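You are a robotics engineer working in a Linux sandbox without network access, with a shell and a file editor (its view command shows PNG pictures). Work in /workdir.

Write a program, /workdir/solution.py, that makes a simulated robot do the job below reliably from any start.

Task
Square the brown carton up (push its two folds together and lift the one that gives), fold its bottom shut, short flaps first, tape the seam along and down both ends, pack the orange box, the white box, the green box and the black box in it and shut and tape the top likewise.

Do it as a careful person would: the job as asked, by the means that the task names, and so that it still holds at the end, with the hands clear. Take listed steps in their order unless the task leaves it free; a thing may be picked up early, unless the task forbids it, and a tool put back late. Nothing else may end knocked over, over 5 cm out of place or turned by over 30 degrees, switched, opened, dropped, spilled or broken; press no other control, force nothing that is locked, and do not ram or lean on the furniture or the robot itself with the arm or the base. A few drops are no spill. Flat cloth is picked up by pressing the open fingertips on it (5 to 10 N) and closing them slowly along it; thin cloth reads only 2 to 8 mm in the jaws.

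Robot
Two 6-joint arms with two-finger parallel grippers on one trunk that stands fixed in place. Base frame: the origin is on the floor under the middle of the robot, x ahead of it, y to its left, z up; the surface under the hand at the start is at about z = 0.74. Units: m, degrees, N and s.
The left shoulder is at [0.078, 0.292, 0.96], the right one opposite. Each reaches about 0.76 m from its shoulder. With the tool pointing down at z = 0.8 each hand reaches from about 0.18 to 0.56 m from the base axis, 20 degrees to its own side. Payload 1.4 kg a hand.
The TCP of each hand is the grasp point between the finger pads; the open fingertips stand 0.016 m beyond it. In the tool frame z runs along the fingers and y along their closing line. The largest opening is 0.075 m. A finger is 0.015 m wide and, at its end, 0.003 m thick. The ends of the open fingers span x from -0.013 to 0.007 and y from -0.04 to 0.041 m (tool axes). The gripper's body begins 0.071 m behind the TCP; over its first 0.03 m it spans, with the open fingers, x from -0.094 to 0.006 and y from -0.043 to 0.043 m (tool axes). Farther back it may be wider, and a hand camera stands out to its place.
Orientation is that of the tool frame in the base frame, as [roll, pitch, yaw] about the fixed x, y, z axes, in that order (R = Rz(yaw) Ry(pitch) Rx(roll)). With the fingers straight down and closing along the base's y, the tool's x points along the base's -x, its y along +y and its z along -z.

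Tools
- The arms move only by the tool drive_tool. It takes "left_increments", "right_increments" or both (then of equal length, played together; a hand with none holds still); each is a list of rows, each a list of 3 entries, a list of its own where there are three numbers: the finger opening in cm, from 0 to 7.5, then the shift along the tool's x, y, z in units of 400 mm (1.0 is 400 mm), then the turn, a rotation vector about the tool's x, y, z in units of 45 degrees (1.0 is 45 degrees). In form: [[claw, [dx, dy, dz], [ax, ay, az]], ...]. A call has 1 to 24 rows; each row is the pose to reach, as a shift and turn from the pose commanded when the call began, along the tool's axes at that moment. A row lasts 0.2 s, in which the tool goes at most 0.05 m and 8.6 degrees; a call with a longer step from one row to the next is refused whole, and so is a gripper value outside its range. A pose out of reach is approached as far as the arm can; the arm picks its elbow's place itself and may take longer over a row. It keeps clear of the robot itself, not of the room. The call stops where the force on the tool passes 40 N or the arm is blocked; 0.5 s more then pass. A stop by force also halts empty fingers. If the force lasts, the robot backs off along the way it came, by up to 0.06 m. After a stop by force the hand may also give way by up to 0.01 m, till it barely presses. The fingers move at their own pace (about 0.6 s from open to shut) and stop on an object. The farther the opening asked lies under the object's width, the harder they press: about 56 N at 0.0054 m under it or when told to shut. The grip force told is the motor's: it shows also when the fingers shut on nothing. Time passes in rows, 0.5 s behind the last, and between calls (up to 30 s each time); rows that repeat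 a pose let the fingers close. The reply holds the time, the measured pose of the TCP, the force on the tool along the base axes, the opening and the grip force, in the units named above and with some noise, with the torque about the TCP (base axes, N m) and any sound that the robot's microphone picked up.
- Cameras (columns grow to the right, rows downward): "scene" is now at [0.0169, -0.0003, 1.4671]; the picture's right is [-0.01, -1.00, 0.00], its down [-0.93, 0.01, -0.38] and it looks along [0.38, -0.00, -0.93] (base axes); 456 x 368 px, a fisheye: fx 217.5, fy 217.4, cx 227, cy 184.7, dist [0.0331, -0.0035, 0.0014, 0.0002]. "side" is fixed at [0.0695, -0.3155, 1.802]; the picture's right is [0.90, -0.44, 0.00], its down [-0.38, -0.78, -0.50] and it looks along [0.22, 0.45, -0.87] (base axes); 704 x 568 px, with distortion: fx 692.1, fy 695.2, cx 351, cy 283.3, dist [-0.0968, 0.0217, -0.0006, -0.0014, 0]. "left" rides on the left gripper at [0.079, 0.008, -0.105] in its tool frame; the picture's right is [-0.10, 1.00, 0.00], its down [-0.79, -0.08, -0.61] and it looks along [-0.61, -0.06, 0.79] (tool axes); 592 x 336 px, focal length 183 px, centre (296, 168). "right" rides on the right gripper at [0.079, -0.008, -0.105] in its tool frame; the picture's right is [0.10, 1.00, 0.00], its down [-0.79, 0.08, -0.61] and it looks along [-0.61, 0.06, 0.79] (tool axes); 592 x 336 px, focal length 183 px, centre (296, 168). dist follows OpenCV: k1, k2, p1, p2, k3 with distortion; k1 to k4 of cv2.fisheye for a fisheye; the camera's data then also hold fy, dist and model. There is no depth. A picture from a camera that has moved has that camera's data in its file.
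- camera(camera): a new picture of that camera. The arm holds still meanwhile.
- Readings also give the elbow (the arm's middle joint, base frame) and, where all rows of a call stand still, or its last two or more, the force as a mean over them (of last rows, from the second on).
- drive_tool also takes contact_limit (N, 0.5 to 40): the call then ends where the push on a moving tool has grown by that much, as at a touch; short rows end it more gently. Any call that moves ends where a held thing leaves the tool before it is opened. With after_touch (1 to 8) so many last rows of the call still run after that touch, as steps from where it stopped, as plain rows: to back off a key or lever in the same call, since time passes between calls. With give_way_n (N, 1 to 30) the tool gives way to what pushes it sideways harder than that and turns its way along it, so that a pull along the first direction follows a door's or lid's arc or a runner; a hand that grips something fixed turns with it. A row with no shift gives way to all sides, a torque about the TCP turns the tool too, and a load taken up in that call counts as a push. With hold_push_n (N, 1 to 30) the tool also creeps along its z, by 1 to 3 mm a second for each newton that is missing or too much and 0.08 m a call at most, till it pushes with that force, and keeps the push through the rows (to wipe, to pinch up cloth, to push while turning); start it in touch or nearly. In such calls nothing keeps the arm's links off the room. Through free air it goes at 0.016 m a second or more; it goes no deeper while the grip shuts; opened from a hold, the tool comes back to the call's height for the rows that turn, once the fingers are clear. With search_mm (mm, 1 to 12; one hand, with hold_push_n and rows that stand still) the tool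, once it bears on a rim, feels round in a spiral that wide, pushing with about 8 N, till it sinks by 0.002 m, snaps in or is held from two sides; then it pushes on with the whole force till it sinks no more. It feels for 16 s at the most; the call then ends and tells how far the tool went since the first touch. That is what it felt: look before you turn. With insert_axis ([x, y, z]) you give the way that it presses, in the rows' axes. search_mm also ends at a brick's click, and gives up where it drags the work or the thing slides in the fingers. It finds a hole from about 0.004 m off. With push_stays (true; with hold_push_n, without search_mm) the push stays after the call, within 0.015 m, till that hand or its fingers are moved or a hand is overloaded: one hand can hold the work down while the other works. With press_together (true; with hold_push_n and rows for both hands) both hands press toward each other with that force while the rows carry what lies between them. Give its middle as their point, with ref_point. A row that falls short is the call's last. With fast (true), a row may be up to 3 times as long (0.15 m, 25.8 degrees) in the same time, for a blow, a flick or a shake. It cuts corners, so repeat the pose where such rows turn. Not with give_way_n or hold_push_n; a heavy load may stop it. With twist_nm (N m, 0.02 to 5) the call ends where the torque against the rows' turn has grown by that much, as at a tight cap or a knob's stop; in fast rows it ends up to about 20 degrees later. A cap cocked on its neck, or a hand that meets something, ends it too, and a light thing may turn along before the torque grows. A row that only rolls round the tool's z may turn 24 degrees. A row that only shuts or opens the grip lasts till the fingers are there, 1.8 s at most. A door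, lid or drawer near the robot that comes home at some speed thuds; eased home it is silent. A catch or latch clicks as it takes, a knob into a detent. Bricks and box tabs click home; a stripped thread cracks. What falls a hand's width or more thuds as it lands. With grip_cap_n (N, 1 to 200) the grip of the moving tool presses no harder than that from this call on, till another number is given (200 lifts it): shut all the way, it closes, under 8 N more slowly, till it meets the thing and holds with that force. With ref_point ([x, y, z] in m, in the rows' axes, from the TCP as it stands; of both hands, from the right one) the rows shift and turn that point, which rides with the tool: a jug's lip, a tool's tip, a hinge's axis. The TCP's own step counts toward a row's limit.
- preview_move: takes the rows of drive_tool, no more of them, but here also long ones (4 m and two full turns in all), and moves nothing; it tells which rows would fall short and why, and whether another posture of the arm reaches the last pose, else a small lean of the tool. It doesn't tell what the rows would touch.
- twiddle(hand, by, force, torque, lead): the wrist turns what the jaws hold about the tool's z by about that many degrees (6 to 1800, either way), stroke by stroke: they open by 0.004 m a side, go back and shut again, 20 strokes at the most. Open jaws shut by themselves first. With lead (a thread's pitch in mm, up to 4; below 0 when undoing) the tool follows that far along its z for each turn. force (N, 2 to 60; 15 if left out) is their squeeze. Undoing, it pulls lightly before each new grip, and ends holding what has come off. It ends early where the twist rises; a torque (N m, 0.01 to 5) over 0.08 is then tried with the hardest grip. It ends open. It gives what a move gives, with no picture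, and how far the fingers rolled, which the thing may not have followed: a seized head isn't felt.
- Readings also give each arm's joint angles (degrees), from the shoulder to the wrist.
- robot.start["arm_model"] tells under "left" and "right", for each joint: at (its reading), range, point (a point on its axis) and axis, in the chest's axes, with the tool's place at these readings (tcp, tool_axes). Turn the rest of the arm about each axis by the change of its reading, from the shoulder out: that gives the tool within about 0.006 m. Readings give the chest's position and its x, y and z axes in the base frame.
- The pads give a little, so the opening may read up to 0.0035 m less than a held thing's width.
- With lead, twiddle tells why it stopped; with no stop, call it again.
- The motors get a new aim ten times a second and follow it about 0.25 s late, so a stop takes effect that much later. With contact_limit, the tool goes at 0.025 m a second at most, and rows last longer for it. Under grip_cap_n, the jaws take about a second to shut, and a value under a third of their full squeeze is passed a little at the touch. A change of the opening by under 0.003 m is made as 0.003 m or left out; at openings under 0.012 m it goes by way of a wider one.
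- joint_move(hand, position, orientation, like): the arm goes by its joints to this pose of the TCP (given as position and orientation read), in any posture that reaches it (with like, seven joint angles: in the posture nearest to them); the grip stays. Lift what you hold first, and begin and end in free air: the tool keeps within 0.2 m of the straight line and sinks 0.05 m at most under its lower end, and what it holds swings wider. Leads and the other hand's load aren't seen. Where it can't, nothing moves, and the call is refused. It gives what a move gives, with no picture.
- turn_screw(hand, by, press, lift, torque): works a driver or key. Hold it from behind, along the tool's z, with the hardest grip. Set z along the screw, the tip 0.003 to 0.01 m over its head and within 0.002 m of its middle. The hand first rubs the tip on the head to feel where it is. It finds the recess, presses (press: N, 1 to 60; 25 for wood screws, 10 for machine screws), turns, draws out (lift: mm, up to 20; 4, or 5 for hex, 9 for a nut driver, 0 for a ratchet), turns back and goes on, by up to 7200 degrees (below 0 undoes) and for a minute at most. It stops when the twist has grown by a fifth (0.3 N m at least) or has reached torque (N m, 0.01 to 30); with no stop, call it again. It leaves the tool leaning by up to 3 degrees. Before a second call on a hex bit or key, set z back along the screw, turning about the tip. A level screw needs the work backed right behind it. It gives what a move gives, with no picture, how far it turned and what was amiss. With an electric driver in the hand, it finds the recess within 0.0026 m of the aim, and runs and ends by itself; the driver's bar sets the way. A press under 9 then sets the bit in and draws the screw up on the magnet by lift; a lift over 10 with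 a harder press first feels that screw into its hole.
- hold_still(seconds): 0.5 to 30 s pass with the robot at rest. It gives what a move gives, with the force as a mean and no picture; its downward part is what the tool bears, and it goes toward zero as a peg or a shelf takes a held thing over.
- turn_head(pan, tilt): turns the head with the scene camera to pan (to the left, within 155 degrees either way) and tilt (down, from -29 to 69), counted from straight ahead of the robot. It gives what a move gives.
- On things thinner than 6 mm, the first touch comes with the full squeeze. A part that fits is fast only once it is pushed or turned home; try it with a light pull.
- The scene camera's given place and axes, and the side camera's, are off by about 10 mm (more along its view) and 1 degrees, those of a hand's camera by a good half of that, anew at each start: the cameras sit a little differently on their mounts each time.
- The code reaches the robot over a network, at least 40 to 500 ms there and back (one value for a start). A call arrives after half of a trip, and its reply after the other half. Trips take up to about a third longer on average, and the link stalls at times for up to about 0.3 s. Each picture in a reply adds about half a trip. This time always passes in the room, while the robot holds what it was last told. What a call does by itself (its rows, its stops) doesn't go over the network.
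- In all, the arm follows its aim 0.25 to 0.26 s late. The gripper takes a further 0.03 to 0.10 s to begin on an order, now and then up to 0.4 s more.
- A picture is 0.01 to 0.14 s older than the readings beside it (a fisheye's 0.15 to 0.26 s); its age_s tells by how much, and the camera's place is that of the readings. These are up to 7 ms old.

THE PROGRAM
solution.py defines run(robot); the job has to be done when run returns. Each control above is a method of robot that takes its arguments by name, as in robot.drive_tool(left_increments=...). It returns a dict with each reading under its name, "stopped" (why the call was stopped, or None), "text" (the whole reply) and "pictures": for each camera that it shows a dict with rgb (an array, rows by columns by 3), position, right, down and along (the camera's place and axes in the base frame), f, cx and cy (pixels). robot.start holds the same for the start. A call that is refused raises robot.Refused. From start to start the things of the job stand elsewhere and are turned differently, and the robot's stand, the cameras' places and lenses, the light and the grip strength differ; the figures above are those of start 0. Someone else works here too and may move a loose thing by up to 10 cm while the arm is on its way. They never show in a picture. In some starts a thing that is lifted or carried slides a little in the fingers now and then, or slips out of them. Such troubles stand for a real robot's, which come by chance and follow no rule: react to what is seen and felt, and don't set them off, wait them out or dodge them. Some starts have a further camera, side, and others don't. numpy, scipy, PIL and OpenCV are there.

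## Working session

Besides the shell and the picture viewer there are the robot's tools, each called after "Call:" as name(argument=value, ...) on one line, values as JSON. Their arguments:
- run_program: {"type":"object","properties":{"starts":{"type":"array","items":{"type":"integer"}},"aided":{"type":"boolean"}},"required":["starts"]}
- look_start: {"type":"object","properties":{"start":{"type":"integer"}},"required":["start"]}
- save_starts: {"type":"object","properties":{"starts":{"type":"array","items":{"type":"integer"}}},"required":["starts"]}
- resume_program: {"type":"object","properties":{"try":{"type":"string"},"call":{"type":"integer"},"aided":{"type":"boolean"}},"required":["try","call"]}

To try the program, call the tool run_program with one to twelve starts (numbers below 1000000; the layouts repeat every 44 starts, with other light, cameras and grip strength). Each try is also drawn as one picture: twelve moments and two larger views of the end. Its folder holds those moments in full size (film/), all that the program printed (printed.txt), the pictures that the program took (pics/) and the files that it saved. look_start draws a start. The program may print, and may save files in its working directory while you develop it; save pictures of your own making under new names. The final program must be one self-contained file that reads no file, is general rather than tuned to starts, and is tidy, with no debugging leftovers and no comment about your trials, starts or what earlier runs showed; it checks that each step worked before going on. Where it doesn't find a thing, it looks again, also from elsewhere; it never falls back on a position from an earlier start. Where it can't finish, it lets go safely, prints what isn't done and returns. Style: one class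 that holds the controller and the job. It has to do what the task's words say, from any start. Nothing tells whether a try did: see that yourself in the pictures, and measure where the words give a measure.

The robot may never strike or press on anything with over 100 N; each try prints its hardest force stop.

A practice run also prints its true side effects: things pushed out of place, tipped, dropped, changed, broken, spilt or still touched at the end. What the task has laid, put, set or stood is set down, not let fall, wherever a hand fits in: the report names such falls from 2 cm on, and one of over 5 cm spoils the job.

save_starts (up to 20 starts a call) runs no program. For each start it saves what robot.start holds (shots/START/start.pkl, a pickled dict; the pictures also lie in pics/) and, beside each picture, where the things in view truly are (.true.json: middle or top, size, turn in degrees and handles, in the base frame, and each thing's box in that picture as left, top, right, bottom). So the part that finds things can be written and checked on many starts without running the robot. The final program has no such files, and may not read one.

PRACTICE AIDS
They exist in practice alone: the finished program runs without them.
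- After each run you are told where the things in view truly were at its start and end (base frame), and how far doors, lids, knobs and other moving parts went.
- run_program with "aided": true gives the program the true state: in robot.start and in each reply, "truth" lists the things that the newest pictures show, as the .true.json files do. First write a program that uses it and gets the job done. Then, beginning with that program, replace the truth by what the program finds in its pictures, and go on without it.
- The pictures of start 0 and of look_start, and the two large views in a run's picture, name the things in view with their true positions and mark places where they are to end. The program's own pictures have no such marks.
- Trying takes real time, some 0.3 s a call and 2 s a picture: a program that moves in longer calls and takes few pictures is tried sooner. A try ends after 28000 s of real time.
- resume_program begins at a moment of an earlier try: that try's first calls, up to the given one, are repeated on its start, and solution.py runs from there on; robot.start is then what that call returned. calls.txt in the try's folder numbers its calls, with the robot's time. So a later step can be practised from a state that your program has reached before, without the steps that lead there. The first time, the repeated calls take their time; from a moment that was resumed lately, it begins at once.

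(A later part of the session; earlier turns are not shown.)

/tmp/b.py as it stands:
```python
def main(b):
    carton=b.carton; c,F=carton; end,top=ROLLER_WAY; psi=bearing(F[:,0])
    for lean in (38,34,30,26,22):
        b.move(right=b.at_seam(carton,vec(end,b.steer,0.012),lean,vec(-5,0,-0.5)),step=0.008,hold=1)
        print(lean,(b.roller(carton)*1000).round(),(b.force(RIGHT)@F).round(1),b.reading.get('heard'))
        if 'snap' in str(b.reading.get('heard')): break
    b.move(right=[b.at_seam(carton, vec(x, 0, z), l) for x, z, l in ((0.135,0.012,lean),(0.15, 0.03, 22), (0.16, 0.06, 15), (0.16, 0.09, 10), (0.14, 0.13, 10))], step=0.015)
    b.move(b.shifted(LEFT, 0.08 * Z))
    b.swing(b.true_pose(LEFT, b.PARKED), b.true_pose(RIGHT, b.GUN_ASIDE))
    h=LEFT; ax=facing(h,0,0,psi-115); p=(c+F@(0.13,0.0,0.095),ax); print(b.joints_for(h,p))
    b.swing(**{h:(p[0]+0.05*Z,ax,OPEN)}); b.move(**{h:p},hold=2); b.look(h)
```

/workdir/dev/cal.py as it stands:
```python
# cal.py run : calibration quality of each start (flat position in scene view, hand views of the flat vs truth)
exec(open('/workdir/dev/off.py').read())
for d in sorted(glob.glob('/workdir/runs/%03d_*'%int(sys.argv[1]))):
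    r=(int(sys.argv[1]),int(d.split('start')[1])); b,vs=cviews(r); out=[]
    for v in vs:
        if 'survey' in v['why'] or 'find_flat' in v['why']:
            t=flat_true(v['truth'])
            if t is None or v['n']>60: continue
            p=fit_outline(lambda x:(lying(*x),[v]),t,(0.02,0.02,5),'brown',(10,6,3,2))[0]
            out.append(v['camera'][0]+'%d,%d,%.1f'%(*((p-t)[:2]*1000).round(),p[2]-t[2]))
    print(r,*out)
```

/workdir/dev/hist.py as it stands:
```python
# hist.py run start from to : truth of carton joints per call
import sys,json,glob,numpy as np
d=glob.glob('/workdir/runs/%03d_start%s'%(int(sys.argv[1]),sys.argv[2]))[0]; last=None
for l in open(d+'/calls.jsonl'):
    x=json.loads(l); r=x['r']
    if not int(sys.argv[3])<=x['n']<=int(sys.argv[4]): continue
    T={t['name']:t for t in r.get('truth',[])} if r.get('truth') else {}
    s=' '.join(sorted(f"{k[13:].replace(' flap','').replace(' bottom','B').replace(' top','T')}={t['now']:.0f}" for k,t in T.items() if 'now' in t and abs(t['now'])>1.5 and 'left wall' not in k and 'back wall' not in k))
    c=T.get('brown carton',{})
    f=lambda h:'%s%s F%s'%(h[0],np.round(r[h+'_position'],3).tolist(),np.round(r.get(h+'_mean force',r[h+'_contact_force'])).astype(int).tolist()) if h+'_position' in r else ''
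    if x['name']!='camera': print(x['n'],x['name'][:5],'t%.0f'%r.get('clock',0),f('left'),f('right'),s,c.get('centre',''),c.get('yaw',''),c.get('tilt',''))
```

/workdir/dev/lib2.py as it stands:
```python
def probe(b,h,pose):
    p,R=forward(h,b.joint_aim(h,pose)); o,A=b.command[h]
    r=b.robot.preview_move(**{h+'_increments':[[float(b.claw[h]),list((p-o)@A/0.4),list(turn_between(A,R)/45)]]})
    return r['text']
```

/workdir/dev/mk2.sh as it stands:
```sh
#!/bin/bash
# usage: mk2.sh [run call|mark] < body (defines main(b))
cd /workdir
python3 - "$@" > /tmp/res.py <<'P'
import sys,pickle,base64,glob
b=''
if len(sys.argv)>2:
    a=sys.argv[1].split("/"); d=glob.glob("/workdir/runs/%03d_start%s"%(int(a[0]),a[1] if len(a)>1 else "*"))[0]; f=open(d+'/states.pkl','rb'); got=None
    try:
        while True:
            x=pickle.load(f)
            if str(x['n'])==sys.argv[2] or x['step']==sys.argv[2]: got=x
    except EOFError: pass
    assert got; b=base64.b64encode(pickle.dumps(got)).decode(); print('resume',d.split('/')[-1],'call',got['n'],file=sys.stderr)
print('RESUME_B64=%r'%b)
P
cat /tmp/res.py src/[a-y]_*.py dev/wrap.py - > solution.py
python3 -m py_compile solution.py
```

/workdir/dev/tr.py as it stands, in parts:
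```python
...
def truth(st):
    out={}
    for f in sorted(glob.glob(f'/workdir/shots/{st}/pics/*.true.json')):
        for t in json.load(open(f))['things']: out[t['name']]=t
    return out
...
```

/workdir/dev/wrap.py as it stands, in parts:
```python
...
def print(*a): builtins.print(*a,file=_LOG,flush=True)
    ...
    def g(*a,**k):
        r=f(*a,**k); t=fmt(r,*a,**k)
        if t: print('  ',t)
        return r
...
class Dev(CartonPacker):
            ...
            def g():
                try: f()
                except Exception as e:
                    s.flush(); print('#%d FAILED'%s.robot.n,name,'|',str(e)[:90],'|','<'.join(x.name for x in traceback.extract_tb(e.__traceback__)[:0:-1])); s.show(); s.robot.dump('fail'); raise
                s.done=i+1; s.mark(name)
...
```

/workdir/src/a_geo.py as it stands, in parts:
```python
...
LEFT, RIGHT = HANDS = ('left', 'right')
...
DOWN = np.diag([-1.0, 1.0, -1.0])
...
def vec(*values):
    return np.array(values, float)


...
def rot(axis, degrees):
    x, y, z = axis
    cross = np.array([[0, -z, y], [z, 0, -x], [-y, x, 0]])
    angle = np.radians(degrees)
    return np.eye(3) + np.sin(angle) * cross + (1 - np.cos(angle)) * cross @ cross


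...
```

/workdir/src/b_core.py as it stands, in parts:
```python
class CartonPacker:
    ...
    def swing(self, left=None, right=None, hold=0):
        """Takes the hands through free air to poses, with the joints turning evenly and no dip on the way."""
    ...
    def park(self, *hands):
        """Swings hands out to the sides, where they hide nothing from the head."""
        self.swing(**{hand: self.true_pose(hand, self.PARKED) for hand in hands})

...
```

```bash
cd /workdir && python3 dev/hist.py 66 1 386 430 | cut -c1-220; python3 dev/hist.py 66 3 464 504 | cut -c1-220
```

```text
386 drive t683 l[0.185, 0.519, 1.012] F[0, 1, -1] r[0.184, -0.52, 1.015] F[1, -2, 1]  [0.352, -0.051, 0.851] -24.0 90
387 drive t684 l[0.165, 0.524, 1.014] F[0, -1, -2] r[0.165, -0.518, 1.014] F[1, -2, 2]  [0.352, -0.051, 0.851] -24.0 90
389 drive t688 l[0.376, 0.144, 0.958] F[0, 0, 1] r[0.295, -0.091, 0.934] F[2, 1, 1] backB=88 frontB=90 frontT=2 leftB=98 right wall=87 rightB=96 [0.352, -0.051, 0.851] -24.0 90
390 drive t690 l[0.372, 0.125, 0.839] F[1, 1, 2] r[0.301, -0.076, 0.819] F[0, 0, 2] backB=88 frontB=90 frontT=2 leftB=98 right wall=87 rightB=96 [0.352, -0.051, 0.851] -24.0 90
392 drive t691 l[0.362, 0.107, 0.839] F[-1, 0, 0] r[0.308, -0.058, 0.82] F[-1, -2, 1] backB=88 frontB=90 frontT=2 leftB=98 right wall=87 rightB=96 [0.352, -0.051, 0.851] -24.0 90
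393 drive t693 l[0.366, 0.105, 0.841] F[2, 0, -2] r[0.308, -0.06, 0.818] F[0, 0, 1] backB=88 frontB=90 frontT=2 leftB=98 right wall=87 rightB=96 [0.352, -0.051, 0.851] -24.0 90
394 drive t694 l[0.366, 0.105, 0.841] F[0, 1, 0] r[0.309, -0.059, 0.819] F[0, -1, 0] backB=88 frontB=90 frontT=2 leftB=98 right wall=87 rightB=96 [0.352, -0.051, 0.851] -24.0 90
395 drive t695 l[0.366, 0.104, 0.842] F[0, 0, -1] r[0.309, -0.059, 0.819] F[2, 1, 1] backB=88 frontB=90 frontT=2 leftB=98 right wall=87 rightB=96 [0.352, -0.051, 0.851] -24.0 90
396 drive t698 l[0.36, 0.099, 0.841] F[2, 7, -1] r[0.314, -0.048, 0.821] F[-3, -7, 2] backB=88 frontB=90 leftB=98 right wall=87 rightB=96 [0.353, -0.049, 0.851] -24.0 90
397 drive t699 l[0.37, 0.095, 0.878] F[1, 5, -1] r[0.324, -0.052, 0.858] F[-2, -4, -3] backB=88 frontB=90 leftB=98 right wall=87 rightB=96 [0.368, -0.055, 0.874] -25.0 90
398 drive t701 l[0.378, 0.091, 0.908] F[3, 6, -2] r[0.333, -0.057, 0.887] F[-4, -5, -2] backB=88 frontB=90 leftB=98 right wall=87 rightB=96 [0.379, -0.06, 0.888] -25.0 91
399 drive t702 l[0.38, 0.09, 0.936] F[3, 5, -1] r[0.333, -0.057, 0.916] F[-2, -5, -2] backB=88 frontB=90 leftB=98 right wall=87 rightB=96 [0.375, -0.06, 0.893] -28.0 93
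400 drive t705 l[0.322, 0.137, 0.934] F[7, 5, 0] r[0.267, -0.01, 0.927] F[1, -5, 1] backB=88 frontB=90 frontT=3 leftB=97 rightB=96 rightT=7 [0.284, -0.004, 0.882] 176.0 101
401 drive t708 l[0.345, 0.112, 0.913] F[0, 5, 0] r[0.297, -0.036, 0.894] F[-3, -5, 0] backB=87 frontB=90 frontT=2 leftB=97 rightB=96 [0.301, -0.02, 0.845] 161.0 91
402 drive t711 l[0.404, 0.081, 0.888] F[0, 5, 1] r[0.353, -0.062, 0.864] F[-4, -6, 1] backB=87 frontB=90 frontT=2 leftB=97 rightB=96 [0.35, -0.044, 0.816] 160.0 89
403 drive t714 l[0.431, 0.071, 0.854] F[2, 4, 3] r[0.379, -0.071, 0.831] F[-3, -6, 4] backB=88 frontB=90 frontT=2 leftB=97 rightB=96 [0.362, -0.049, 0.788] 159.0 89
404 drive t715 l[0.433, 0.082, 0.865] F[1, 0, -2] r[0.379, -0.072, 0.83] F[-1, -2, 2] backB=88 frontB=90 leftB=97 rightB=96 [0.363, -0.049, 0.787] 160.0 88
405 drive t717 l[0.431, 0.083, 1.006] F[1, 0, -1] r[0.379, -0.072, 0.83] F[-1, -1, 2] backB=88 frontB=90 leftB=97 right wall=87 rightB=96 [0.363, -0.049, 0.787] 160.0 88
406 drive t718 l[0.428, 0.084, 1.006] F[0, 0, -1] r[0.37, -0.075, 0.847] F[1, 1, -1] frontB=90 leftB=97 right wall=87 rightB=96 [0.363, -0.049, 0.787] 160.0 88
407 drive t720 l[0.428, 0.084, 1.006] F[1, 0, -2] r[0.37, -0.08, 0.986] F[0, 0, -2] backB=88 frontB=90 leftB=97 right wall=87 [0.363, -0.049, 0.787] 160.0 88
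408 drive t724 l[0.168, 0.522, 1.013] F[1, 2, 1] r[0.16, -0.52, 1.015] F[0, 1, -2]  [0.363, -0.049, 0.787] 160.0 88
410 drive t728 l[0.371, 0.143, 0.959] F[-1, 1, 2] r[0.299, -0.092, 0.936] F[1, -1, 2] backB=88 frontB=90 right wall=87 rightB=96 [0.363, -0.049, 0.787] 160.0 88
411 drive t730 l[0.365, 0.123, 0.843] F[1, 0, 1] r[0.306, -0.079, 0.816] F[1, -1, 1] backB=88 frontB=90 leftB=97 right wall=87 rightB=96 [0.363, -0.049, 0.787] 160.0 88
413 drive t731 l[0.358, 0.104, 0.842] F[2, 0, -1] r[0.314, -0.06, 0.818] F[-1, -2, 1] backB=88 frontB=90 leftB=97 right wall=87 rightB=96 [0.363, -0.049, 0.787] 160.0 88
414 drive t732 l[0.36, 0.106, 0.842] F[2, -1, 0] r[0.314, -0.059, 0.821] F[2, 1, -1] backB=88 frontB=90 leftB=97 right wall=87 rightB=96 [0.363, -0.049, 0.787] 160.0 88
415 drive t733 l[0.36, 0.106, 0.842] F[2, 0, 0] r[0.311, -0.061, 0.818] F[2, 1, -2] backB=88 frontB=90 leftB=97 right wall=87 rightB=96 [0.363, -0.049, 0.787] 160.0 88
416 drive t734 l[0.36, 0.106, 0.842] F[2, 0, 0] r[0.312, -0.061, 0.818] F[0, 0, -2] backB=88 frontB=90 leftB=97 right wall=87 rightB=96 [0.363, -0.049, 0.787] 160.0 88
417 drive t737 l[0.356, 0.097, 0.841] F[1, 8, 0] r[0.316, -0.05, 0.821] F[-3, -8, 2] backB=88 frontB=90 leftB=97 right wall=87 rightB=96 [0.363, -0.05, 0.787] 160.0 88
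418 drive t739 l[0.367, 0.092, 0.88] F[2, 6, -1] r[0.327, -0.056, 0.856] F[-2, -5, -2] backB=88 frontB=90 leftB=97 right wall=87 rightB=96 [0.365, -0.051, 0.809] 161.0 87
419 drive t740 l[0.374, 0.089, 0.909] F[3, 5, -2] r[0.337, -0.06, 0.886] F[-2, -5, -2] backB=88 frontB=90 leftB=97 right wall=87 rightB=96 [0.361, -0.049, 0.829] 162.0 88
420 drive t742 l[0.376, 0.089, 0.939] F[2, 6, -2] r[0.337, -0.06, 0.913] F[-2, -6, -2] backB=88 frontB=90 leftB=97 right wall=87 rightB=96 [0.322, -0.035, 0.85] 163.0 88
421 drive t744 l[0.313, 0.131, 0.937] F[5, 4, 0] r[0.256, -0.016, 0.917] F[-4, -7, -2] backB=88 frontB=90 leftB=97 right wall=87 rightB=96 [0.238, 0.015, 0.853] 152.0 89
422 drive t747 l[0.35, 0.106, 0.915] F[0, 5, 0] r[0.296, -0.039, 0.894] F[-2, -6, 1] backB=88 frontB=90 leftB=96 right wall=87 rightB=96 [0.271, -0.007, 0.842] 168.0 89
423 drive t751 l[0.407, 0.076, 0.886] F[-1, 8, 1] r[0.348, -0.063, 0.863] F[-6, -8, 4] backB=88 frontB=90 leftB=96 leftT=6 right wall=87 rightB=96 [0.309, -0.027, 0.842] -1.0 93
424 drive t754 l[0.448, 0.056, 0.836] F[-2, 8, 3] r[0.392, -0.082, 0.81] F[-8, -8, 5] backB=88 backT=2 frontB=90 leftB=96 leftT=5 rightB=96 [0.352, -0.049, 0.842] 4.0 93
425 drive t757 l[0.469, 0.094, 0.853] F[0, 0, -1] r[0.376, -0.115, 0.836] F[2, 1, -1] backB=88 frontB=90 leftB=96 right wall=87 rightB=95 [0.347, -0.045, 0.839] 63.0 93
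426 drive t758 l[0.48, 0.102, 0.976] F[0, -1, -1] r[0.376, -0.123, 0.96] F[0, 1, -1] backB=88 frontB=90 leftB=96 right wall=87 rightB=95 [0.347, -0.045, 0.839] 63.0 93
427 drive t762 l[0.168, 0.52, 1.014] F[1, 1, 1] r[0.163, -0.518, 1.019] F[0, 2, -1]  [0.347, -0.045, 0.839] 63.0 93
430 drive t766 l[0.455, 0.099, 0.955] F[-3, 0, 0] r[0.367, -0.121, 0.936] F[0, 1, 1] backB=88 frontB=90 leftB=96 right wall=87 rightB=95 [0.347, -0.045, 0.839] 63.0 93
464 drive t905 l[0.175, 0.519, 1.011] F[1, 0, 0] r[0.179, -0.525, 1.008] F[1, -2, 1]  [0.359, -0.019, 0.851] -24.0 90
465 drive t906 l[0.165, 0.521, 1.013] F[0, 1, -2] r[0.169, -0.525, 1.009] F[1, -2, 1]  [0.359, -0.019, 0.851] -24.0 90
467 drive t911 l[0.388, 0.177, 0.944] F[-1, 0, 0] r[0.277, -0.038, 0.966] F[0, 2, 1] backB=90 frontB=90 frontT=2 leftB=100 right wall=87 rightB=99 [0.359, -0.019, 0.851] -24.0 90
468 drive t912 l[0.381, 0.158, 0.827] F[0, 0, 1] r[0.285, -0.022, 0.847] F[0, 0, 2] backB=90 frontB=90 frontT=2 leftB=100 right wall=87 rightB=99 [0.359, -0.019, 0.851] -24.0 90
470 drive t914 l[0.373, 0.143, 0.825] F[4, 0, 0] r[0.292, -0.004, 0.85] F[-1, -2, -1] backB=90 frontB=90 frontT=2 leftB=100 right wall=87 rightB=99 [0.359, -0.019, 0.851] -24.0 90
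471 drive t915 l[0.378, 0.142, 0.831] F[3, 0, -1] r[0.297, -0.002, 0.853] F[0, -2, 0] backB=90 frontB=90 frontT=2 leftB=100 right wall=87 rightB=99 [0.359, -0.019, 0.851] -24.0 90
472 drive t916 l[0.378, 0.142, 0.831] F[0, 1, -1] r[0.297, -0.003, 0.852] F[1, 0, 1] backB=90 frontB=90 frontT=2 leftB=100 right wall=87 rightB=99 [0.359, -0.019, 0.851] -24.0 90
473 drive t918 l[0.381, 0.141, 0.833] F[-1, 0, 0] r[0.297, -0.003, 0.852] F[1, 1, -1] backB=90 frontB=90 frontT=2 leftB=100 right wall=87 rightB=99 [0.359, -0.019, 0.851] -24.0 90
474 drive t920 l[0.369, 0.135, 0.825] F[2, 6, -3] r[0.297, 0.005, 0.852] F[-3, -9, 2] backB=90 frontB=90 leftB=100 right wall=87 rightB=99 [0.359, -0.018, 0.851] -24.0 90
475 drive t922 l[0.382, 0.13, 0.862] F[2, 6, -2] r[0.31, 0.0, 0.891] F[-3, -5, -2] backB=90 frontB=90 leftB=100 right wall=87 rightB=99 [0.378, -0.025, 0.876] -25.0 91
476 drive t924 l[0.391, 0.126, 0.891] F[2, 6, -2] r[0.32, -0.004, 0.921] F[-2, -5, -3] backB=90 frontB=90 leftB=100 right wall=87 rightB=99 [0.39, -0.031, 0.892] -27.0 93
477 drive t926 l[0.391, 0.126, 0.92] F[3, 6, -2] r[0.321, -0.004, 0.952] F[-2, -4, -2] backB=90 frontB=90 leftB=100 right wall=87 rightB=99 [0.385, -0.031, 0.898] -32.0 94
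478 drive t928 l[0.316, 0.164, 0.924] F[5, 3, -1] r[0.227, 0.041, 0.953] F[-2, -4, -2] backB=90 frontB=90 leftB=100 right wall=87 rightB=99 [0.288, 0.009, 0.89] -39.0 93
479 drive t932 l[0.354, 0.142, 0.903] F[0, 6, 1] r[0.276, 0.014, 0.927] F[-4, -5, 2] backB=90 frontB=90 leftB=100 rightB=99 rightT=5 [0.33, -0.01, 0.859] -28.0 90
480 drive t935 l[0.408, 0.115, 0.871] F[-1, 7, 2] r[0.333, -0.015, 0.895] F[-5, -6, 4] backB=90 frontB=90 leftB=99 right wall=87 rightB=98 [0.374, -0.026, 0.838] 68.0 87
481 drive t938 l[0.452, 0.094, 0.817] F[-1, 8, 4] r[0.376, -0.035, 0.84] F[-6, -6, 4] backB=90 frontB=90 leftB=98 right wall=87 rightB=97 [0.39, -0.035, 0.838] 65.0 87
482 drive t941 l[0.474, 0.132, 0.838] F[-2, -1, 0] r[0.365, -0.072, 0.865] F[1, 2, -2] backB=90 frontB=90 leftB=97 right wall=87 rightB=96 [0.391, -0.036, 0.838] 64.0 87
483 drive t943 l[0.484, 0.142, 0.958] F[0, 0, -1] r[0.362, -0.084, 0.991] F[0, 0, -2] backB=90 frontB=90 leftB=97 right wall=87 rightB=96 [0.391, -0.036, 0.838] 64.0 87
484 drive t947 l[0.165, 0.523, 1.015] F[0, 2, 0] r[0.17, -0.527, 1.012] F[-1, 1, -1]  [0.391, -0.036, 0.838] 64.0 87
488 drive t952 l[0.163, 0.523, 1.015] F[1, 1, 1] r[0.377, -0.475, 0.892] F[-2, 1, 0] frontB=90 [0.391, -0.036, 0.838] 64.0 87
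490 drive t954 l[0.163, 0.523, 1.015] F[0, 1, 0] r[0.383, -0.465, 0.825] F[0, 0, 0] frontB=90 [0.391, -0.036, 0.838] 64.0 87
491 drive t955 l[0.163, 0.523, 1.015] F[0, 2, 1] r[0.389, -0.467, 0.8] F[0, 0, 2] frontB=90 [0.391, -0.036, 0.838] 64.0 87
492 drive t956 l[0.163, 0.523, 1.015] F[1, 1, 1] r[0.39, -0.469, 0.801] F[-1, 2, 0] frontB=90 [0.391, -0.036, 0.838] 64.0 87
493 drive t958 l[0.163, 0.523, 1.015] F[1, 2, 1] r[0.389, -0.469, 0.802] F[1, 0, -1] frontB=90 [0.391, -0.036, 0.838] 64.0 87
494 drive t959 l[0.163, 0.523, 1.015] F[0, 1, 0] r[0.391, -0.468, 0.772] F[0, 1, 2] frontB=90 [0.391, -0.036, 0.838] 64.0 87
495 drive t961 l[0.163, 0.523, 1.015] F[1, 1, 0] r[0.391, -0.468, 0.772] F[0, 0, 2] frontB=90 [0.391, -0.036, 0.838] 64.0 87
496 drive t962 l[0.163, 0.523, 1.015] F[1, 1, 0] r[0.396, -0.47, 0.84] F[-1, 0, -1] frontB=90 [0.391, -0.036, 0.838] 64.0 87
497 drive t964 l[0.163, 0.523, 1.015] F[1, 0, 0] r[0.398, -0.473, 0.959] F[-1, 1, 0]  [0.391, -0.036, 0.838] 64.0 87
498 drive t968 l[0.163, 0.522, 1.015] F[0, 0, 1] r[0.397, 0.047, 0.977] F[-3, -9, 10] backB=90 frontB=90 leftB=97 right wall=87 [0.39, -0.035, 0.839] 48.0 87
499 drive t969 l[0.163, 0.522, 1.015] F[1, 0, 0] r[0.397, 0.047, 0.977] F[-2, -7, 10] backB=90 frontB=90 leftB=97 right wall=87 [0.39, -0.035, 0.839] 50.0 87
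500 drive t970 l[0.163, 0.522, 1.015] F[1, 1, -1] r[0.389, 0.05, 0.977] F[1, -5, 21] backB=90 frontB=90 leftB=97 right wall=87 rightT=3 [0.386, -0.033, 0.84] 17.0 87
501 drive t972 l[0.163, 0.522, 1.015] F[1, 1, 1] r[0.382, 0.055, 0.975] F[3, -3, 26] backB=90 frontB=90 leftB=97 right wall=87 rightT=5 [0.383, -0.032, 0.842] 3.0 87
503 drive t974 l[0.163, 0.522, 1.015] F[0, 0, 0] r[0.392, 0.055, 0.968] F[-2, -4, 9] backB=90 frontB=90 leftB=97 [0.39, -0.034, 0.841] 39.0 88
504 drive t975 l[0.163, 0.522, 1.015] F[0, 0, 0] r[0.391, 0.053, 0.968] F[2, -4, 20] backB=90 frontB=90 leftB=97 [0.388, -0.035, 0.839] 47.0 87
```

```bash
cd /workdir && sed -n '/MARK bottom/,$p' runs/066_start2/log.txt | cut -c1-700 | grep -v "^#.*FAILED" | head -50; python3 dev/cal.py 66 2>/dev/null | head -30
```

```text
== MARK bottom call 260 t=505
   carton [  0.403   0.042 -21.714  -3.803] 0.98 {'upper': (52, 95, 52, 95)}
   carton [  0.405   0.042 -21.913  -2.566] 0.81 {'upper': (90, 95, 90, 95)}
   gunfit [ 0.4    0.439 13.041] [67 63]
   gun left [-7. -3. -2.] [-8. -3. -1.]
   carton [  0.403   0.042 -21.741  -3.939] 0.99 {'upper': (52, 95, 52, 95)}
   carton [  0.405   0.042 -21.799  -2.804] 0.80 {'upper': (90, 95, 90, 95)}
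   confirm [1. 0. 0.] [60 59]
   carton [  0.407   0.049 -21.62   -3.453] 0.98 {'upper': (90, 95, 90, 95)}
   gun right [ 7.  5. -7.] [ 6.  5. -7.]
== MARK held call 292 t=559
   tape -103,3,3/-3,-4 -99,4,4/-4,-3 -96,9,18/-5,-8* -95,5,29/-5,-8 -94,2,37/-5,-6 -94,1,48/-5,-7* -97,-1,50/-3,-7 -97,-1,53/-3,-5 -93,2,61/-2,-5 -106,-31,32/-1,-6*
#306  l[0.444 0.008 0.897] F[-2. -1. 12.] r[0.345 0.082 1.116] F[-2. -1. -6.] backB=87 backT=8 frontB=91 leftB=98 [0.378, -0.014, 0.851] -22.0 90
   gun right [ 6.  3. -6.] [ 6.  0. -5.]
   carton [  0.403   0.038 -21.569  -3.998] 0.80 {'upper': (52, 95, 52, 95)}
   carton [  0.403   0.038 -20.879  -3.169] 0.98 {'upper': (90, 95, 90, 95)}
   gunfit [ 0.404  0.44  14.622] [65 61]
   gun left [-7. -3. -3.] [-8. -3. -2.]
   carton [  0.403   0.038 -21.473  -4.019] 0.79 {'upper': (52, 95, 52, 95)}
   carton [  0.403   0.038 -20.822  -3.201] 0.97 {'upper': (90, 95, 90, 95)}
   confirm [ 0.  0. -0.] [62 60]
   carton [  0.403   0.037 -20.611  -3.739] 0.98 {'upper': (90, 95, 90, 95)}
   gun right [ 6.  4. -8.] [ 6.  3. -7.]
== MARK held call 364 t=681
   tape -103,3,3/-4,-6 -99,3,4/-5,-4 -95,9,19/-5,-6* -93,6,30/-5,-6 -92,3,39/-6,-6 -92,1,49/-3,-7* -95,-2,50/-3,-5 -108,-27,33/-1,-6
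#375  l[0.444 0.006 0.896] F[-2.  2. 13.] r[0.341 0.072 1.117] F[-2. -0. -6.] backB=88 frontB=91 frontT=3 leftB=98 [0.375, -0.028, 0.851] -21.0 90
   gun right [12.  2. -7.] [12.  0. -7.]
   carton [  0.405   0.037 -20.607  -3.372] 0.79 {'upper': (52, 95, 52, 95)}
   carton [  0.404   0.037 -19.726  -3.04 ] 0.98 {'upper': (90, 95, 90, 95)}
   gunfit [ 0.421  0.445 16.312] [65 61]
   gun left [-8. -2. -6.] [-8. -2. -0.]
   carton [  0.405   0.037 -20.548  -3.292] 0.79 {'upper': (52, 95, 52, 95)}
   carton [  0.404   0.037 -19.763  -3.013] 0.98 {'upper': (90, 95, 90, 95)}
   confirm [ 1. -0. -0.] [64 63]
   carton [  0.404   0.036 -19.601  -3.565] 1.00 {'upper': (90, 95, 90, 95)}
   gun right [  7.   4. -11.] [ 6.  4. -6.]
== MARK held call 435 t=801
   tape -103,3,3/-5,-5 -98,4,5/-6,-4 -95,9,19/-5,-7* -93,5,29/-4,-7* -92,2,39/-4,-6 -91,2,49/-4,-7 -94,-1,51/-3,-5 -107,-25,33/-1,-6 -103,-14,32/-4,-6 -101,-9,32/-4,-6 -99,-7,33/-5,-6 -96,-4,35/-8,-5 -60,2,33/-3,-4 -57,0,39/-6,-5* -50,-4,48/-9,-5 9,22,60/-2,2* 50,17,60/-2,3 81,10,58/-4,1*! 85,5,59/-5,0 91,2,59/-5,0 96,0,59/-5,0* 100,0,59/-5,-1 105,0,59/-5,-1 111,0,59/-5,0* 115,1,59/-7,-1 122,0,59/-6,-1 128,0,59/-5,-1* 132,0,59/-5,0
#471  l[0.427 0.078 0.897] F[-1. -0. 13.] r[ 0.656 -0.04   1.11 ] F[-6. -0. -0.] backB=91 frontB=90 leftB=98 [0.427, -0.053, 0.851] -14.0 90
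   gun right [ 9.  3. -7.] [ 9.  1. -4.]
Stopped, as the roller is caught at the far end. Not done: tape1, over, orange, white, green, black, top, tape2.
(66, 0) s-5,-1,-0.1 l-5,0,-0.1 l-4,0,0.4 l-3,0,-0.5 l-4,0,-0.2 l-4,1,-0.2 l-3,-1,0.4 l-3,0,0.1 r-3,0,-0.3 r-3,0,-0.1 r-3,0,-0.0 r-4,-1,0.2 r-3,-1,0.3 r-3,0,-0.0 r-3,0,-0.0 s-4,-1,-0.1 s-4,-1,-0.1
(66, 1) l2,1,0.2 l3,0,0.1 l3,0,-0.1 l3,0,0.1 l3,0,-0.0 l4,0,0.4 l3,1,0.1 r4,0,0.0 r4,0,0.1 r3,0,-0.2 r3,0,0.0 r3,1,0.2 r4,0,-0.3 r4,2,-0.0
(66, 2) s-1,2,0.1 l-2,3,0.5 l0,-3,0.1 l-1,2,-0.2 l-1,2,0.3 l0,3,0.3 l2,3,0.5 l1,3,0.5 r-1,2,-0.0 r0,3,0.2 r0,2,0.1 r-1,3,0.2 r0,2,0.3 r1,2,-0.0 r0,2,-0.0 s-1,2,0.1 s-1,2,0.1
(66, 3) l1,1,-0.3 l1,0,-0.4 l1,0,-0.5 l0,0,-0.4 l1,0,-0.5 l1,0,-0.2 l0,0,-0.3 r0,0,-0.4 r1,2,0.1 r1,-3,-0.3 r0,0,-0.4 r1,0,-0.3 r1,1,-0.7 r1,-1,-0.2
(66, 4) s-4,-1,0.6 l-5,-1,0.8 l-4,-2,0.4 l-3,-1,0.3 l-3,-1,0.9 l-4,-1,0.5 l-2,-1,0.8 l-3,0,0.5 r-3,-1,0.6 r-3,0,0.6 r-3,-1,0.6 r-4,-1,0.8 r-3,-1,0.6 r-3,-1,0.5 r-3,-1,0.2 s-4,-1,0.7 s-4,-1,0.7
(66, 5) l0,1,-0.1 l0,0,-0.3 l1,0,-0.4 l0,1,-0.4 l0,0,-0.5 l1,1,0.0 l0,1,-0.3 r1,0,-0.6 r1,1,-0.1 r0,0,-0.4 r0,0,-0.4 r1,1,-0.3 r1,1,-0.7 r0,0,-0.4
```

```bash
cd /workdir && python3 dev/hist.py 66 2 284 306 | cut -c1-200; grep -h "   tape" runs/066_start[135]/log.txt | cut -c1-600
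```

```text
284 drive t544 l[0.164, 0.518, 1.014] F[0, 1, 1] r[0.404, -0.356, 1.292] F[0, -1, -6]  [0.375, -0.02, 0.851] -22.0 90
286 drive t549 l[0.446, 0.006, 1.013] F[-4, 1, -1] r[0.403, -0.356, 1.292] F[0, -1, -6] backB=53 frontB=53 frontT=2 leftB=98 rightB=97 [0.375, -0.02, 0.851] -22.0 90
287 drive t550 l[0.443, 0.004, 0.962] F[3, -1, 1] r[0.403, -0.356, 1.292] F[0, -1, -5] backB=53 frontB=53 frontT=2 leftB=98 rightB=97 [0.375, -0.02, 0.851] -22.0 90
288 drive t551 l[0.446, 0.003, 0.965] F[-2, 0, 0] r[0.403, -0.356, 1.292] F[1, 0, -6] backB=53 frontB=53 frontT=2 leftB=98 rightB=97 [0.375, -0.02, 0.851] -22.0 90
290 drive t555 l[0.444, 0.011, 0.907] F[-1, 0, 14] r[0.403, -0.356, 1.293] F[0, 0, -5] backB=87 backT=8 frontB=91 leftB=98 rightB=97 [0.378, -0.013, 0.851] -22.0 90
292 drive t559 l[0.444, 0.011, 0.907] F[-1, -1, 13] r[0.266, -0.011, 1.23] F[0, 1, -3] backB=87 backT=8 frontB=91 leftB=98 [0.378, -0.013, 0.851] -22.0 90
293 drive t561 l[0.444, 0.011, 0.907] F[-1, -1, 13] r[0.298, 0.085, 1.074] F[1, 0, -2] backB=87 backT=8 frontB=91 leftB=98 [0.378, -0.013, 0.851] -22.0 90
294 drive t562 l[0.444, 0.011, 0.907] F[-1, 0, 13] r[0.313, 0.081, 1.097] F[0, 0, -5] backB=87 backT=8 frontB=91 leftB=98 [0.378, -0.013, 0.851] -22.0 90
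295 drive t563 l[0.444, 0.011, 0.907] F[-1, 0, 13] r[0.311, 0.081, 1.094] F[0, 0, -6] backB=87 backT=8 frontB=91 leftB=98 [0.378, -0.013, 0.851] -22.0 90
296 drive t564 l[0.444, 0.011, 0.907] F[-1, 0, 12] r[0.311, 0.081, 1.092] F[0, 0, -5] backB=87 backT=8 frontB=91 leftB=98 [0.378, -0.013, 0.851] -22.0 90
297 drive t566 l[0.444, 0.011, 0.907] F[0, -1, 12] r[0.326, 0.075, 1.095] F[-4, -2, -4] backB=87 backT=8 frontB=91 leftB=98 [0.378, -0.013, 0.851] -22.0 90
298 drive t567 l[0.445, 0.01, 0.907] F[-1, 0, 14] r[0.328, 0.073, 1.097] F[-3, 2, -3] backB=87 backT=8 frontB=91 leftB=98 [0.378, -0.014, 0.852] -22.0 90
299 drive t568 l[0.446, 0.01, 0.908] F[1, -1, 13] r[0.328, 0.072, 1.111] F[-4, 3, -8] backB=87 backT=8 frontB=91 leftB=98 [0.379, -0.014, 0.853] -22.0 90
300 drive t570 l[0.447, 0.009, 0.908] F[-1, -2, 13] r[0.327, 0.066, 1.121] F[-4, 4, -8] backB=87 backT=8 frontB=91 leftB=98 [0.38, -0.014, 0.853] -22.0 90
301 drive t571 l[0.448, 0.009, 0.908] F[1, -2, 13] r[0.326, 0.063, 1.13] F[-4, 3, -6] backB=87 backT=8 frontB=91 leftB=98 [0.38, -0.014, 0.854] -22.0 90
302 drive t572 l[0.448, 0.009, 0.908] F[0, -2, 13] r[0.325, 0.061, 1.14] F[-4, 3, -7] backB=87 backT=8 frontB=91 leftB=98 [0.381, -0.015, 0.854] -22.0 90
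303 drive t573 l[0.447, 0.009, 0.908] F[-1, 0, 11] r[0.323, 0.06, 1.143] F[-2, 2, -7] backB=87 backT=8 frontB=91 leftB=98 [0.38, -0.014, 0.853] -22.0 90
304 drive t574 l[0.446, 0.01, 0.908] F[-1, -1, 12] r[0.323, 0.061, 1.146] F[-3, 1, -5] backB=87 backT=8 frontB=91 leftB=98 [0.38, -0.014, 0.853] -22.0 90
305 drive t576 l[0.444, 0.01, 0.907] F[-2, -1, 11] r[0.324, 0.061, 1.154] F[-2, 1, -5] backB=87 backT=8 frontB=91 leftB=98 [0.378, -0.014, 0.851] -22.0 90
306 drive t578 l[0.444, 0.01, 0.907] F[-2, -1, 12] r[0.331, 0.064, 1.122] F[-2, -1, -6] backB=87 backT=8 frontB=91 leftB=98 [0.378, -0.014, 0.851] -22.0 90
   tape -111,3,2/-4,-4 -107,3,4/-7,-3 -104,9,17/-5,-7* -102,7,31/-6,-6 -100,4,40/-6,-7* -99,1,48/-5,-6 -102,-1,51/-4,-6 -89,4,60/-1,-3* -82,-1,58/-1,1* -82,-2,58/-2,1 -75,-2,58/-1,1* -61,-1,57/-2,2* -46,0,57/-2,2* -36,1,57/-2,2 -16,-2,57/-3,1* 7,-1,57/-3,1* 31,1,56/-2,3* 59,2,57/-5,1* 76,2,57/-5,1* 81,1,57/-5,0* 87,2,57/-5,-1 93,1,57/-5,-2 114,0,44/-5,-5 114,0,34/-4,-5 106,-1,33/3,-4 103,-3,33/4,-6* 102,-3,28/4,-2 102,-2,18/6,-3* 100,1,16/7,2!
   tape -107,3,3/-3,-5 -104,2,4/-5,-3 -104,8,16/-5,-7* -104,5,27/-6,-6* -105,2,36/-5,-7 -99,6,51/-3,-3* -79,6,58/0,-5 -78,-8,55/0,0* -76,-5,55/-1,2 -68,-4,55/-2,2 -55,-2,55/-2,1* -48,-2,52/-2,1* -21,0,53/-2,0* -1,0,53/-2,0* 28,2,53/-2,0* 54,2,53/-3,0* 79,5,53/-3,0* 87,3,54/-4,-2 92,2,54/-4,-1 108,0,44/-2,-3 112,0,30/-3,-3 105,-1,26/5,-3 102,-2,26/8,-3* 101,-2,21/7,-2 101,-2,16/6,-3 101,1,13/5,1!
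   tape -107,3,3/-4,-4 -104,4,5/-6,-2 -101,9,16/-4,-6* -98,6,28/-5,-6 -98,3,38/-4,-7* -97,1,48/-4,-7 -99,-2,50/-4,-6 -99,0,55/-2,-5 -89,3,62/-1,-5 -84,1,57/-1,1* -81,-3,57/-1,2 -73,-4,57/-2,0* -62,-3,56/-1,3* -43,-1,56/-2,2* -36,-1,56/-2,3 -16,0,56/-3,3* 10,0,56/-3,2* 30,0,56/-2,2* 59,3,56/-4,1* 83,6,56/-4,0* 89,3,56/-4,0 93,1,57/-4,-1 98,0,56/-4,-1 116,-2,45/-4,-5 115,-1,34/-5,-4 109,-1,33/4,-4 105,-3,30/8,-3* 104,-3,24/7,-2 104,-2,18/4,-1! 103,1,17/3,2
   tape -105,4,4/-3,-3 -102,4,5/-2,-5* -102,6,15/-4,-8* -101,4,25/-5,-6 -101,1,34/-4,-7* -101,1,41/-5,-6 -102,0,46/-3,-6 -98,4,53/-3,-7 -97,2,58/-3,-6 -74,3,65/0,-6 -70,1,58/-2,3* -68,-1,58/-1,2 -55,-3,58/-3,2 -43,-3,58/-2,2* -36,-2,57/-2,4* -10,-1,58/-3,1* 8,-1,58/-3,1* 35,3,58/-4,2* 59,2,57/-3,2* 80,3,57/-4,1* 87,1,58/-5,1 92,0,58/-1,0* 97,-1,57/-5,1 101,-1,57/-5,1 122,-1,43/-4,-4 117,0,34/-2,-4 111,0,34/3,-4 108,-3,31/9,-4* 107,-2,26/5,-2 107,-2,19/5,-1! 106,3,18/5,4
```

```bash
cd /workdir && cat > /tmp/g.py <<'E'
exec(open('/workdir/dev/mock.py').read())
r=[]
for st in range(44):
    T=truth(st); g=T['red tape gun']; r.append((round(g['centre'][0],3),round(g['centre'][1],3),g['yaw'],st))
print(sorted(r))
print(truth(0)['red tape gun'])
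E
python3 /tmp/g.py; grep -h "out of reach\|gunfit" runs/066_start[04]/log.txt | cut -c1-200 | head -20; cat dev/lib2.py
```

```text
   gunfit [0.366 0.377 2.367] [69 65]
#281 left hand out of reach, a row 1 (row 1: the arm would meet the robot's body; short by 0.014 m and 0.0 degrees)
#281 FAILED tape1 | left hand out of reach, approached as far as the arm can | play<play<move<settle<take_gun<tape_seam
   gunfit [0.366 0.377 2.366] [63 63]
#292 left hand out of reach, a row 1 (row 1: the arm would meet the robot's body; short by 0.011 m and 0.0 degrees)
#292 FAILED tape1 | left hand out of reach, approached as far as the arm can | play<play<move<settle<take_gun<tape_seam
   gunfit [0.366 0.378 2.636] [63 63]
#303 left hand out of reach, a row 1 (row 1: the arm would meet the robot's body; short by 0.009 m and 0.0 degrees)
#303 FAILED tape1 | left hand out of reach, approached as far as the arm can | play<play<move<settle<take_gun<tape_seam
Stopped, as left hand out of reach, approached as far as the arm can. Not done: tape1, over, orange, white, green, black, top, tape2.
   gunfit [0.327 0.434 7.197] [65 63]
#260 left hand out of reach, a row 1 (row 1: the arm would meet the robot's body; short by 0.014 m and 0.0 degrees)
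#260 FAILED tape1 | left hand out of reach, approached as far as the arm can | play<play<move<settle<take_gun<tape_seam
   gunfit [0.327 0.434 7.175] [64 63]
#271 left hand out of reach, a row 1 (row 1: the arm would meet the robot's body; short by 0.018 m and 0.0 degrees)
#271 FAILED tape1 | left hand out of reach, approached as far as the arm can | play<play<move<settle<take_gun<tape_seam
   gunfit [0.328 0.434 7.224] [63 61]
#282 left hand out of reach, a row 1 (row 1: the arm would meet the robot's body; short by 0.017 m and 0.0 degrees)
#282 FAILED tape1 | left hand out of reach, approached as far as the arm can | play<play<move<settle<take_gun<tape_seam
Stopped, as left hand out of reach, approached as far as the arm can. Not done: tape1, over, orange, white, green, black, top, tape2.
def probe(b,h,pose):
    p,R=forward(h,b.joint_aim(h,pose)); o,A=b.command[h]
    r=b.robot.preview_move(**{h+'_increments':[[float(b.claw[h]),list((p-o)@A/0.4),list(turn_between(A,R)/45)]]})
    return r['text']Traceback (most recent call last):
  File "/tmp/g.py", line 4, in <module>
    T=truth(st); g=T['red tape gun']; r.append((round(g['centre'][0],3),round(g['centre'][1],3),g['yaw'],st))
                   ~^^^^^^^^^^^^^^^^
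KeyError: 'red tape gun'
```

View /workdir/start0/pics/000_side.png

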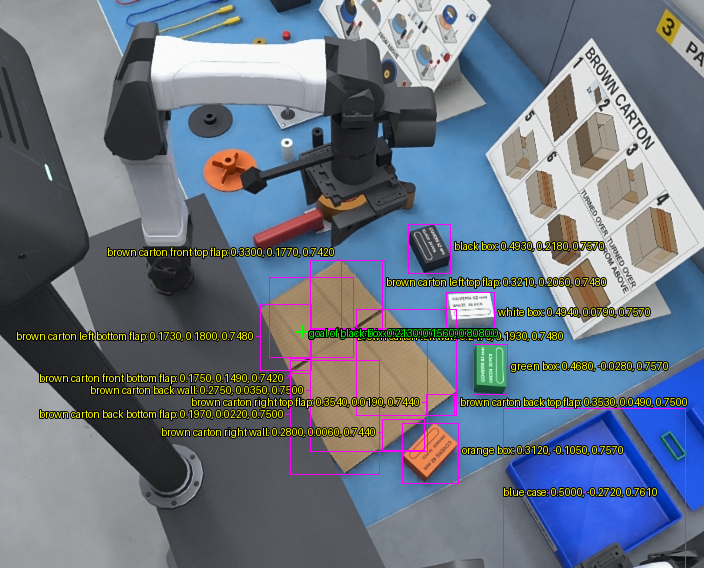

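```bash
cd /workdir && cat > /tmp/g.py <<'E'
exec(open('/workdir/dev/mock.py').read())
r=[]
for st in range(44):
    T=truth(st); g=T.get('red tape gun')
    if g: r.append((round(g['centre'][0],3),round(g['centre'][1],3),g['yaw'],st))
    else: print(st,'none',end=' ')
print(); print(' '.join('%.3f,%.3f,%d:%d'%x for x in sorted(r)))
print(g)
E
python3 /tmp/g.py; python3 dev/hist.py 66 0 277 282 | cut -c1-120;  python3 dev/hist.py 66 4 256 261 | cut -c1-120
```

```text
0 none 20 none 38 none 41 none 
0.329,0.432,6:4 0.372,0.375,5:32 0.390,0.290,7:25 0.391,0.434,12:2 0.409,0.329,10:26 0.409,0.329,10:33 0.409,0.379,10:17 0.409,0.379,10:43 0.411,0.339,12:1 0.419,0.287,9:23 0.423,0.397,9:40 0.428,0.339,6:7 0.434,0.343,5:30 0.434,0.371,-1:13 0.437,0.377,3:24 0.447,0.386,4:6 0.450,0.365,3:12 0.453,0.385,3:18 0.454,0.295,12:9 0.455,0.323,2:39 0.458,0.231,1:37 0.458,0.316,3:16 0.458,0.383,7:10 0.459,0.329,10:21 0.459,0.429,10:35 0.463,0.380,3:42 0.470,0.283,9:15 0.482,0.339,12:8 0.488,0.337,10:5 0.489,0.333,6:29 0.492,0.292,13:28 0.493,0.282,6:11 0.497,0.440,0:36 0.508,0.435,3:34 0.509,0.279,10:19 0.515,0.376,7:31 0.521,0.285,11:22 0.528,0.328,8:14 0.544,0.373,7:3 0.586,0.325,-2:27
{'name': 'red tape gun', 'centre': [0.409, 0.379, 0.769], 'size': [0.307, 0.125, 0.058], 'yaw': 10.0, 'tilt': 0, 'foot_top_z': [0.74, 0.798], 'handles': [[0.32, 0.346, 0.769]], 'box': [140, 317, 163, 376]}
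278 drive t539 l[0.338, 0.363, 0.917] F[0, 0, 1] r[0.168, -0.522, 1.009] F[0, 0, -1] backB=53 leftB=99 [0.358, -0.024, 0
280 drive t540 l[0.281, 0.357, 0.811] F[-1, -1, 0] r[0.168, -0.522, 1.009] F[1, 0, 0] leftB=99 [0.358, -0.024, 0.851] -2
281 drive t541 l[0.293, 0.36, 0.803] F[1, 0, 1] r[0.168, -0.522, 1.009] F[0, 0, 0] leftB=99 [0.358, -0.024, 0.851] -24.0
282 drive t542 l[0.292, 0.362, 0.821] F[0, 0, -1] r[0.168, -0.522, 1.009] F[1, 0, 0] leftB=99 [0.358, -0.024, 0.851] -24
257 drive t553 l[0.296, 0.411, 0.918] F[1, 1, 0] r[0.165, -0.52, 1.015] F[0, 1, -1] backB=53 leftB=99 [0.37, -0.026, 0.8
259 drive t555 l[0.25, 0.4, 0.815] F[-1, 0, 1] r[0.165, -0.52, 1.015] F[1, 0, -1]  [0.37, -0.026, 0.851] -24.0 90
260 drive t556 l[0.261, 0.405, 0.806] F[0, 1, 1] r[0.165, -0.52, 1.015] F[0, -1, 0]  [0.37, -0.026, 0.851] -24.0 90
261 drive t558 l[0.257, 0.407, 0.823] F[1, -1, -2] r[0.165, -0.52, 1.015] F[1, 1, -1]  [0.37, -0.026, 0.851] -24.0 90
```

```bash
cd /workdir && cp -r src /tmp/src_ctx10a && cat dev/lib2.py > /tmp/b.py && cat >> /tmp/b.py <<'E'

def main(b):
    b.park(*HANDS)
    for y in (0.24,0.30,0.36,0.42):
      for tilt in (-8,0,6,27):
        s=''
        for x in ((0.2,0.22,0.24,0.26,0.28,0.30) if tilt<20 else (0.29,0.30,0.31,0.32,0.33,0.34)):
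            pose=(vec(x,y,0.767),rot(Z,5)@rot(Y,-tilt)@DOWN)
            if x in(0.2,0.29) : b.swing(left=(vec(0.33,y,0.93),pose[1]))
            t=probe(b,LEFT,pose)
            s+=' %.2f:%s'%(x,'BODY' if "robot's body" in t else 'short' if 'short by' in t else 'ok')
        print(y,tilt,s)
    print(t[:300])
E
dev/mk2.sh < /tmp/b.py
```

```text
(no output)
```

Call:
run_program(starts=[4])

```text
start 4: the program ran to its end; ended at 84 s after 113 calls; force stops 0; side effects: none; picture: runs/068_start4/film.png
truly, at the start (base frame, m): orange box middle [0.459, -0.033, 0.757], turned -56.0 degrees; brown carton inside top [0.257, 0.195, 0.808], turned -78.0 degrees; white box middle [0.563, -0.037, 0.757], turned 119.0 degrees; green box middle [0.549, 0.167, 0.757], turned 134.0 degrees; black box middle [0.57, 0.298, 0.757], turned 37.0 degrees; brown carton left wall middle [0.29, 0.233, 0.748], turned to 2.0 degrees (shut 90.0, open 0.0); brown carton left top flap middle [0.363, 0.249, 0.748], turned to 0.0 degrees (shut 90.0, open 0.0); brown carton front top flap middle [0.373, 0.22, 0.742], turned to 0.0 degrees (shut 90.0, open 0.0); brown carton left bottom flap middle [0.216, 0.218, 0.748], turned to 0.0 degrees (shut 90.0, open 0.0); brown carton front bottom flap middle [0.219, 0.187, 0.742], turned to 0.0 degrees (shut 90.0, open 0.0); red tape gun middle [0.329, 0.432, 0.769], turned 6.0 degrees; brown carton back wall middle [0.323, 0.077, 0.75], turned to 178.0 degrees (shut 90.0, open 0.0); brown carton back top flap middle [0.4, 0.093, 0.75], turned to 0.0 degrees (shut 90.0, open 0.0); brown carton back bottom flap middle [0.246, 0.06, 0.75], turned to 0.0 degrees (shut 90.0, open 0.0); brown carton right wall middle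 [0.329, 0.047, 0.744], turned to 2.0 degrees (shut 90.0, open 0.0); brown carton right top flap middle [0.403, 0.063, 0.744], turned to -0.0 degrees (shut 90.0, open 0.0)
truly, at the end (base frame, m): orange box middle [0.459, -0.033, 0.757], turned -56.0 degrees; brown carton inside top [0.257, 0.195, 0.808], turned -78.0 degrees; white box middle [0.563, -0.037, 0.757], turned 119.0 degrees; green box middle [0.549, 0.167, 0.757], turned 134.0 degrees; black box middle [0.57, 0.298, 0.757], turned 37.0 degrees; red tape gun middle [0.329, 0.432, 0.769], turned 6.0 degrees; white guide roller middle [0.355, 0.585, 0.762], turned -90.0 degrees; brown carton left top flap middle [0.363, 0.249, 0.748], turned to 0.0 degrees (shut 90.0, open 0.0); black guide roller middle [0.42, 0.585, 0.762], turned -90.0 degrees; brown carton left wall middle [0.29, 0.233, 0.748], turned to 2.0 degrees (shut 90.0, open 0.0); roll hub middle [0.24, 0.605, 0.756], turned -90.0 degrees; brown carton front top flap middle [0.373, 0.22, 0.742], turned to 0.0 degrees (shut 90.0, open 0.0); brown carton left bottom flap middle [0.216, 0.218, 0.748], turned to 0.0 degrees (shut 90.0, open 0.0); red end cap middle [0.49, 0.585, 0.747], turned 90.0 degrees; brown carton front bottom flap middle [0.219, 0.187, 0.742], turned to 0.0 degrees (shut 90.0, open 0.0); brown carton back top flap middle [0.4, 0.093, 0.75], turned to 0.0 degrees (shut 90.0, open 0.0)
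truly, parts that move: brown carton left wall turns from 90 (shut) to 0 (open) degrees: 2 at the start, 2 to 2 on the way, 2 at the end; brown carton left top flap turns from 90 (shut) to 0 (open) degrees: 0 at the start, 0 to 0 on the way, 0 at the end; brown carton front top flap turns from 90 (shut) to 0 (open) degrees: 0 at the start, 0 to 0 on the way, 0 at the end; brown carton left bottom flap turns from 90 (shut) to 0 (open) degrees: 0 at the start, 0 to 0 on the way, 0 at the end; brown carton front bottom flap turns from 90 (shut) to 0 (open) degrees: 0 at the start, 0 to 0 on the way, 0 at the end; brown carton back wall turns from 90 (shut) to 0 (open) degrees: 178 at the start, 178 to 178 on the way, 178 at the end; brown carton back top flap turns from 90 (shut) to 0 (open) degrees: 0 at the start, 0 to 0 on the way, 0 at the end; brown carton back bottom flap turns from 90 (shut) to 0 (open) degrees: 0 at the start, 0 to 0 on the way, 0 at the end
```

```bash
cd /workdir && cat runs/068*/log.txt; ls runs/068*/film | head -3
```

```text
0.24 -8  0.20:ok 0.22:ok 0.24:ok 0.26:ok 0.28:ok 0.30:ok
0.24 0  0.20:ok 0.22:ok 0.24:ok 0.26:ok 0.28:ok 0.30:ok
0.24 6  0.20:BODY 0.22:ok 0.24:ok 0.26:ok 0.28:ok 0.30:ok
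0.24 27  0.29:BODY 0.30:BODY 0.31:ok 0.32:ok 0.33:ok 0.34:ok
0.3 -8  0.20:ok 0.22:ok 0.24:ok 0.26:ok 0.28:ok 0.30:ok
0.3 0  0.20:BODY 0.22:ok 0.24:ok 0.26:ok 0.28:ok 0.30:ok
0.3 6  0.20:BODY 0.22:ok 0.24:ok 0.26:ok 0.28:ok 0.30:ok
0.3 27  0.29:BODY 0.30:BODY 0.31:ok 0.32:ok 0.33:ok 0.34:ok
0.36 -8  0.20:ok 0.22:ok 0.24:ok 0.26:ok 0.28:ok 0.30:ok
0.36 0  0.20:ok 0.22:ok 0.24:ok 0.26:ok 0.28:ok 0.30:ok
0.36 6  0.20:BODY 0.22:ok 0.24:ok 0.26:ok 0.28:ok 0.30:ok
0.36 27  0.29:BODY 0.30:BODY 0.31:ok 0.32:ok 0.33:ok 0.34:ok
0.42 -8  0.20:ok 0.22:ok 0.24:ok 0.26:ok 0.28:ok 0.30:ok
0.42 0  0.20:ok 0.22:ok 0.24:ok 0.26:ok 0.28:ok 0.30:ok
0.42 6  0.20:ok 0.22:ok 0.24:ok 0.26:ok 0.28:ok 0.30:ok
0.42 27  0.29:BODY 0.30:BODY 0.31:ok 0.32:ok 0.33:ok 0.34:ok
every row is in reach
00_0s.png
01_6s.png
02_17s.png
```

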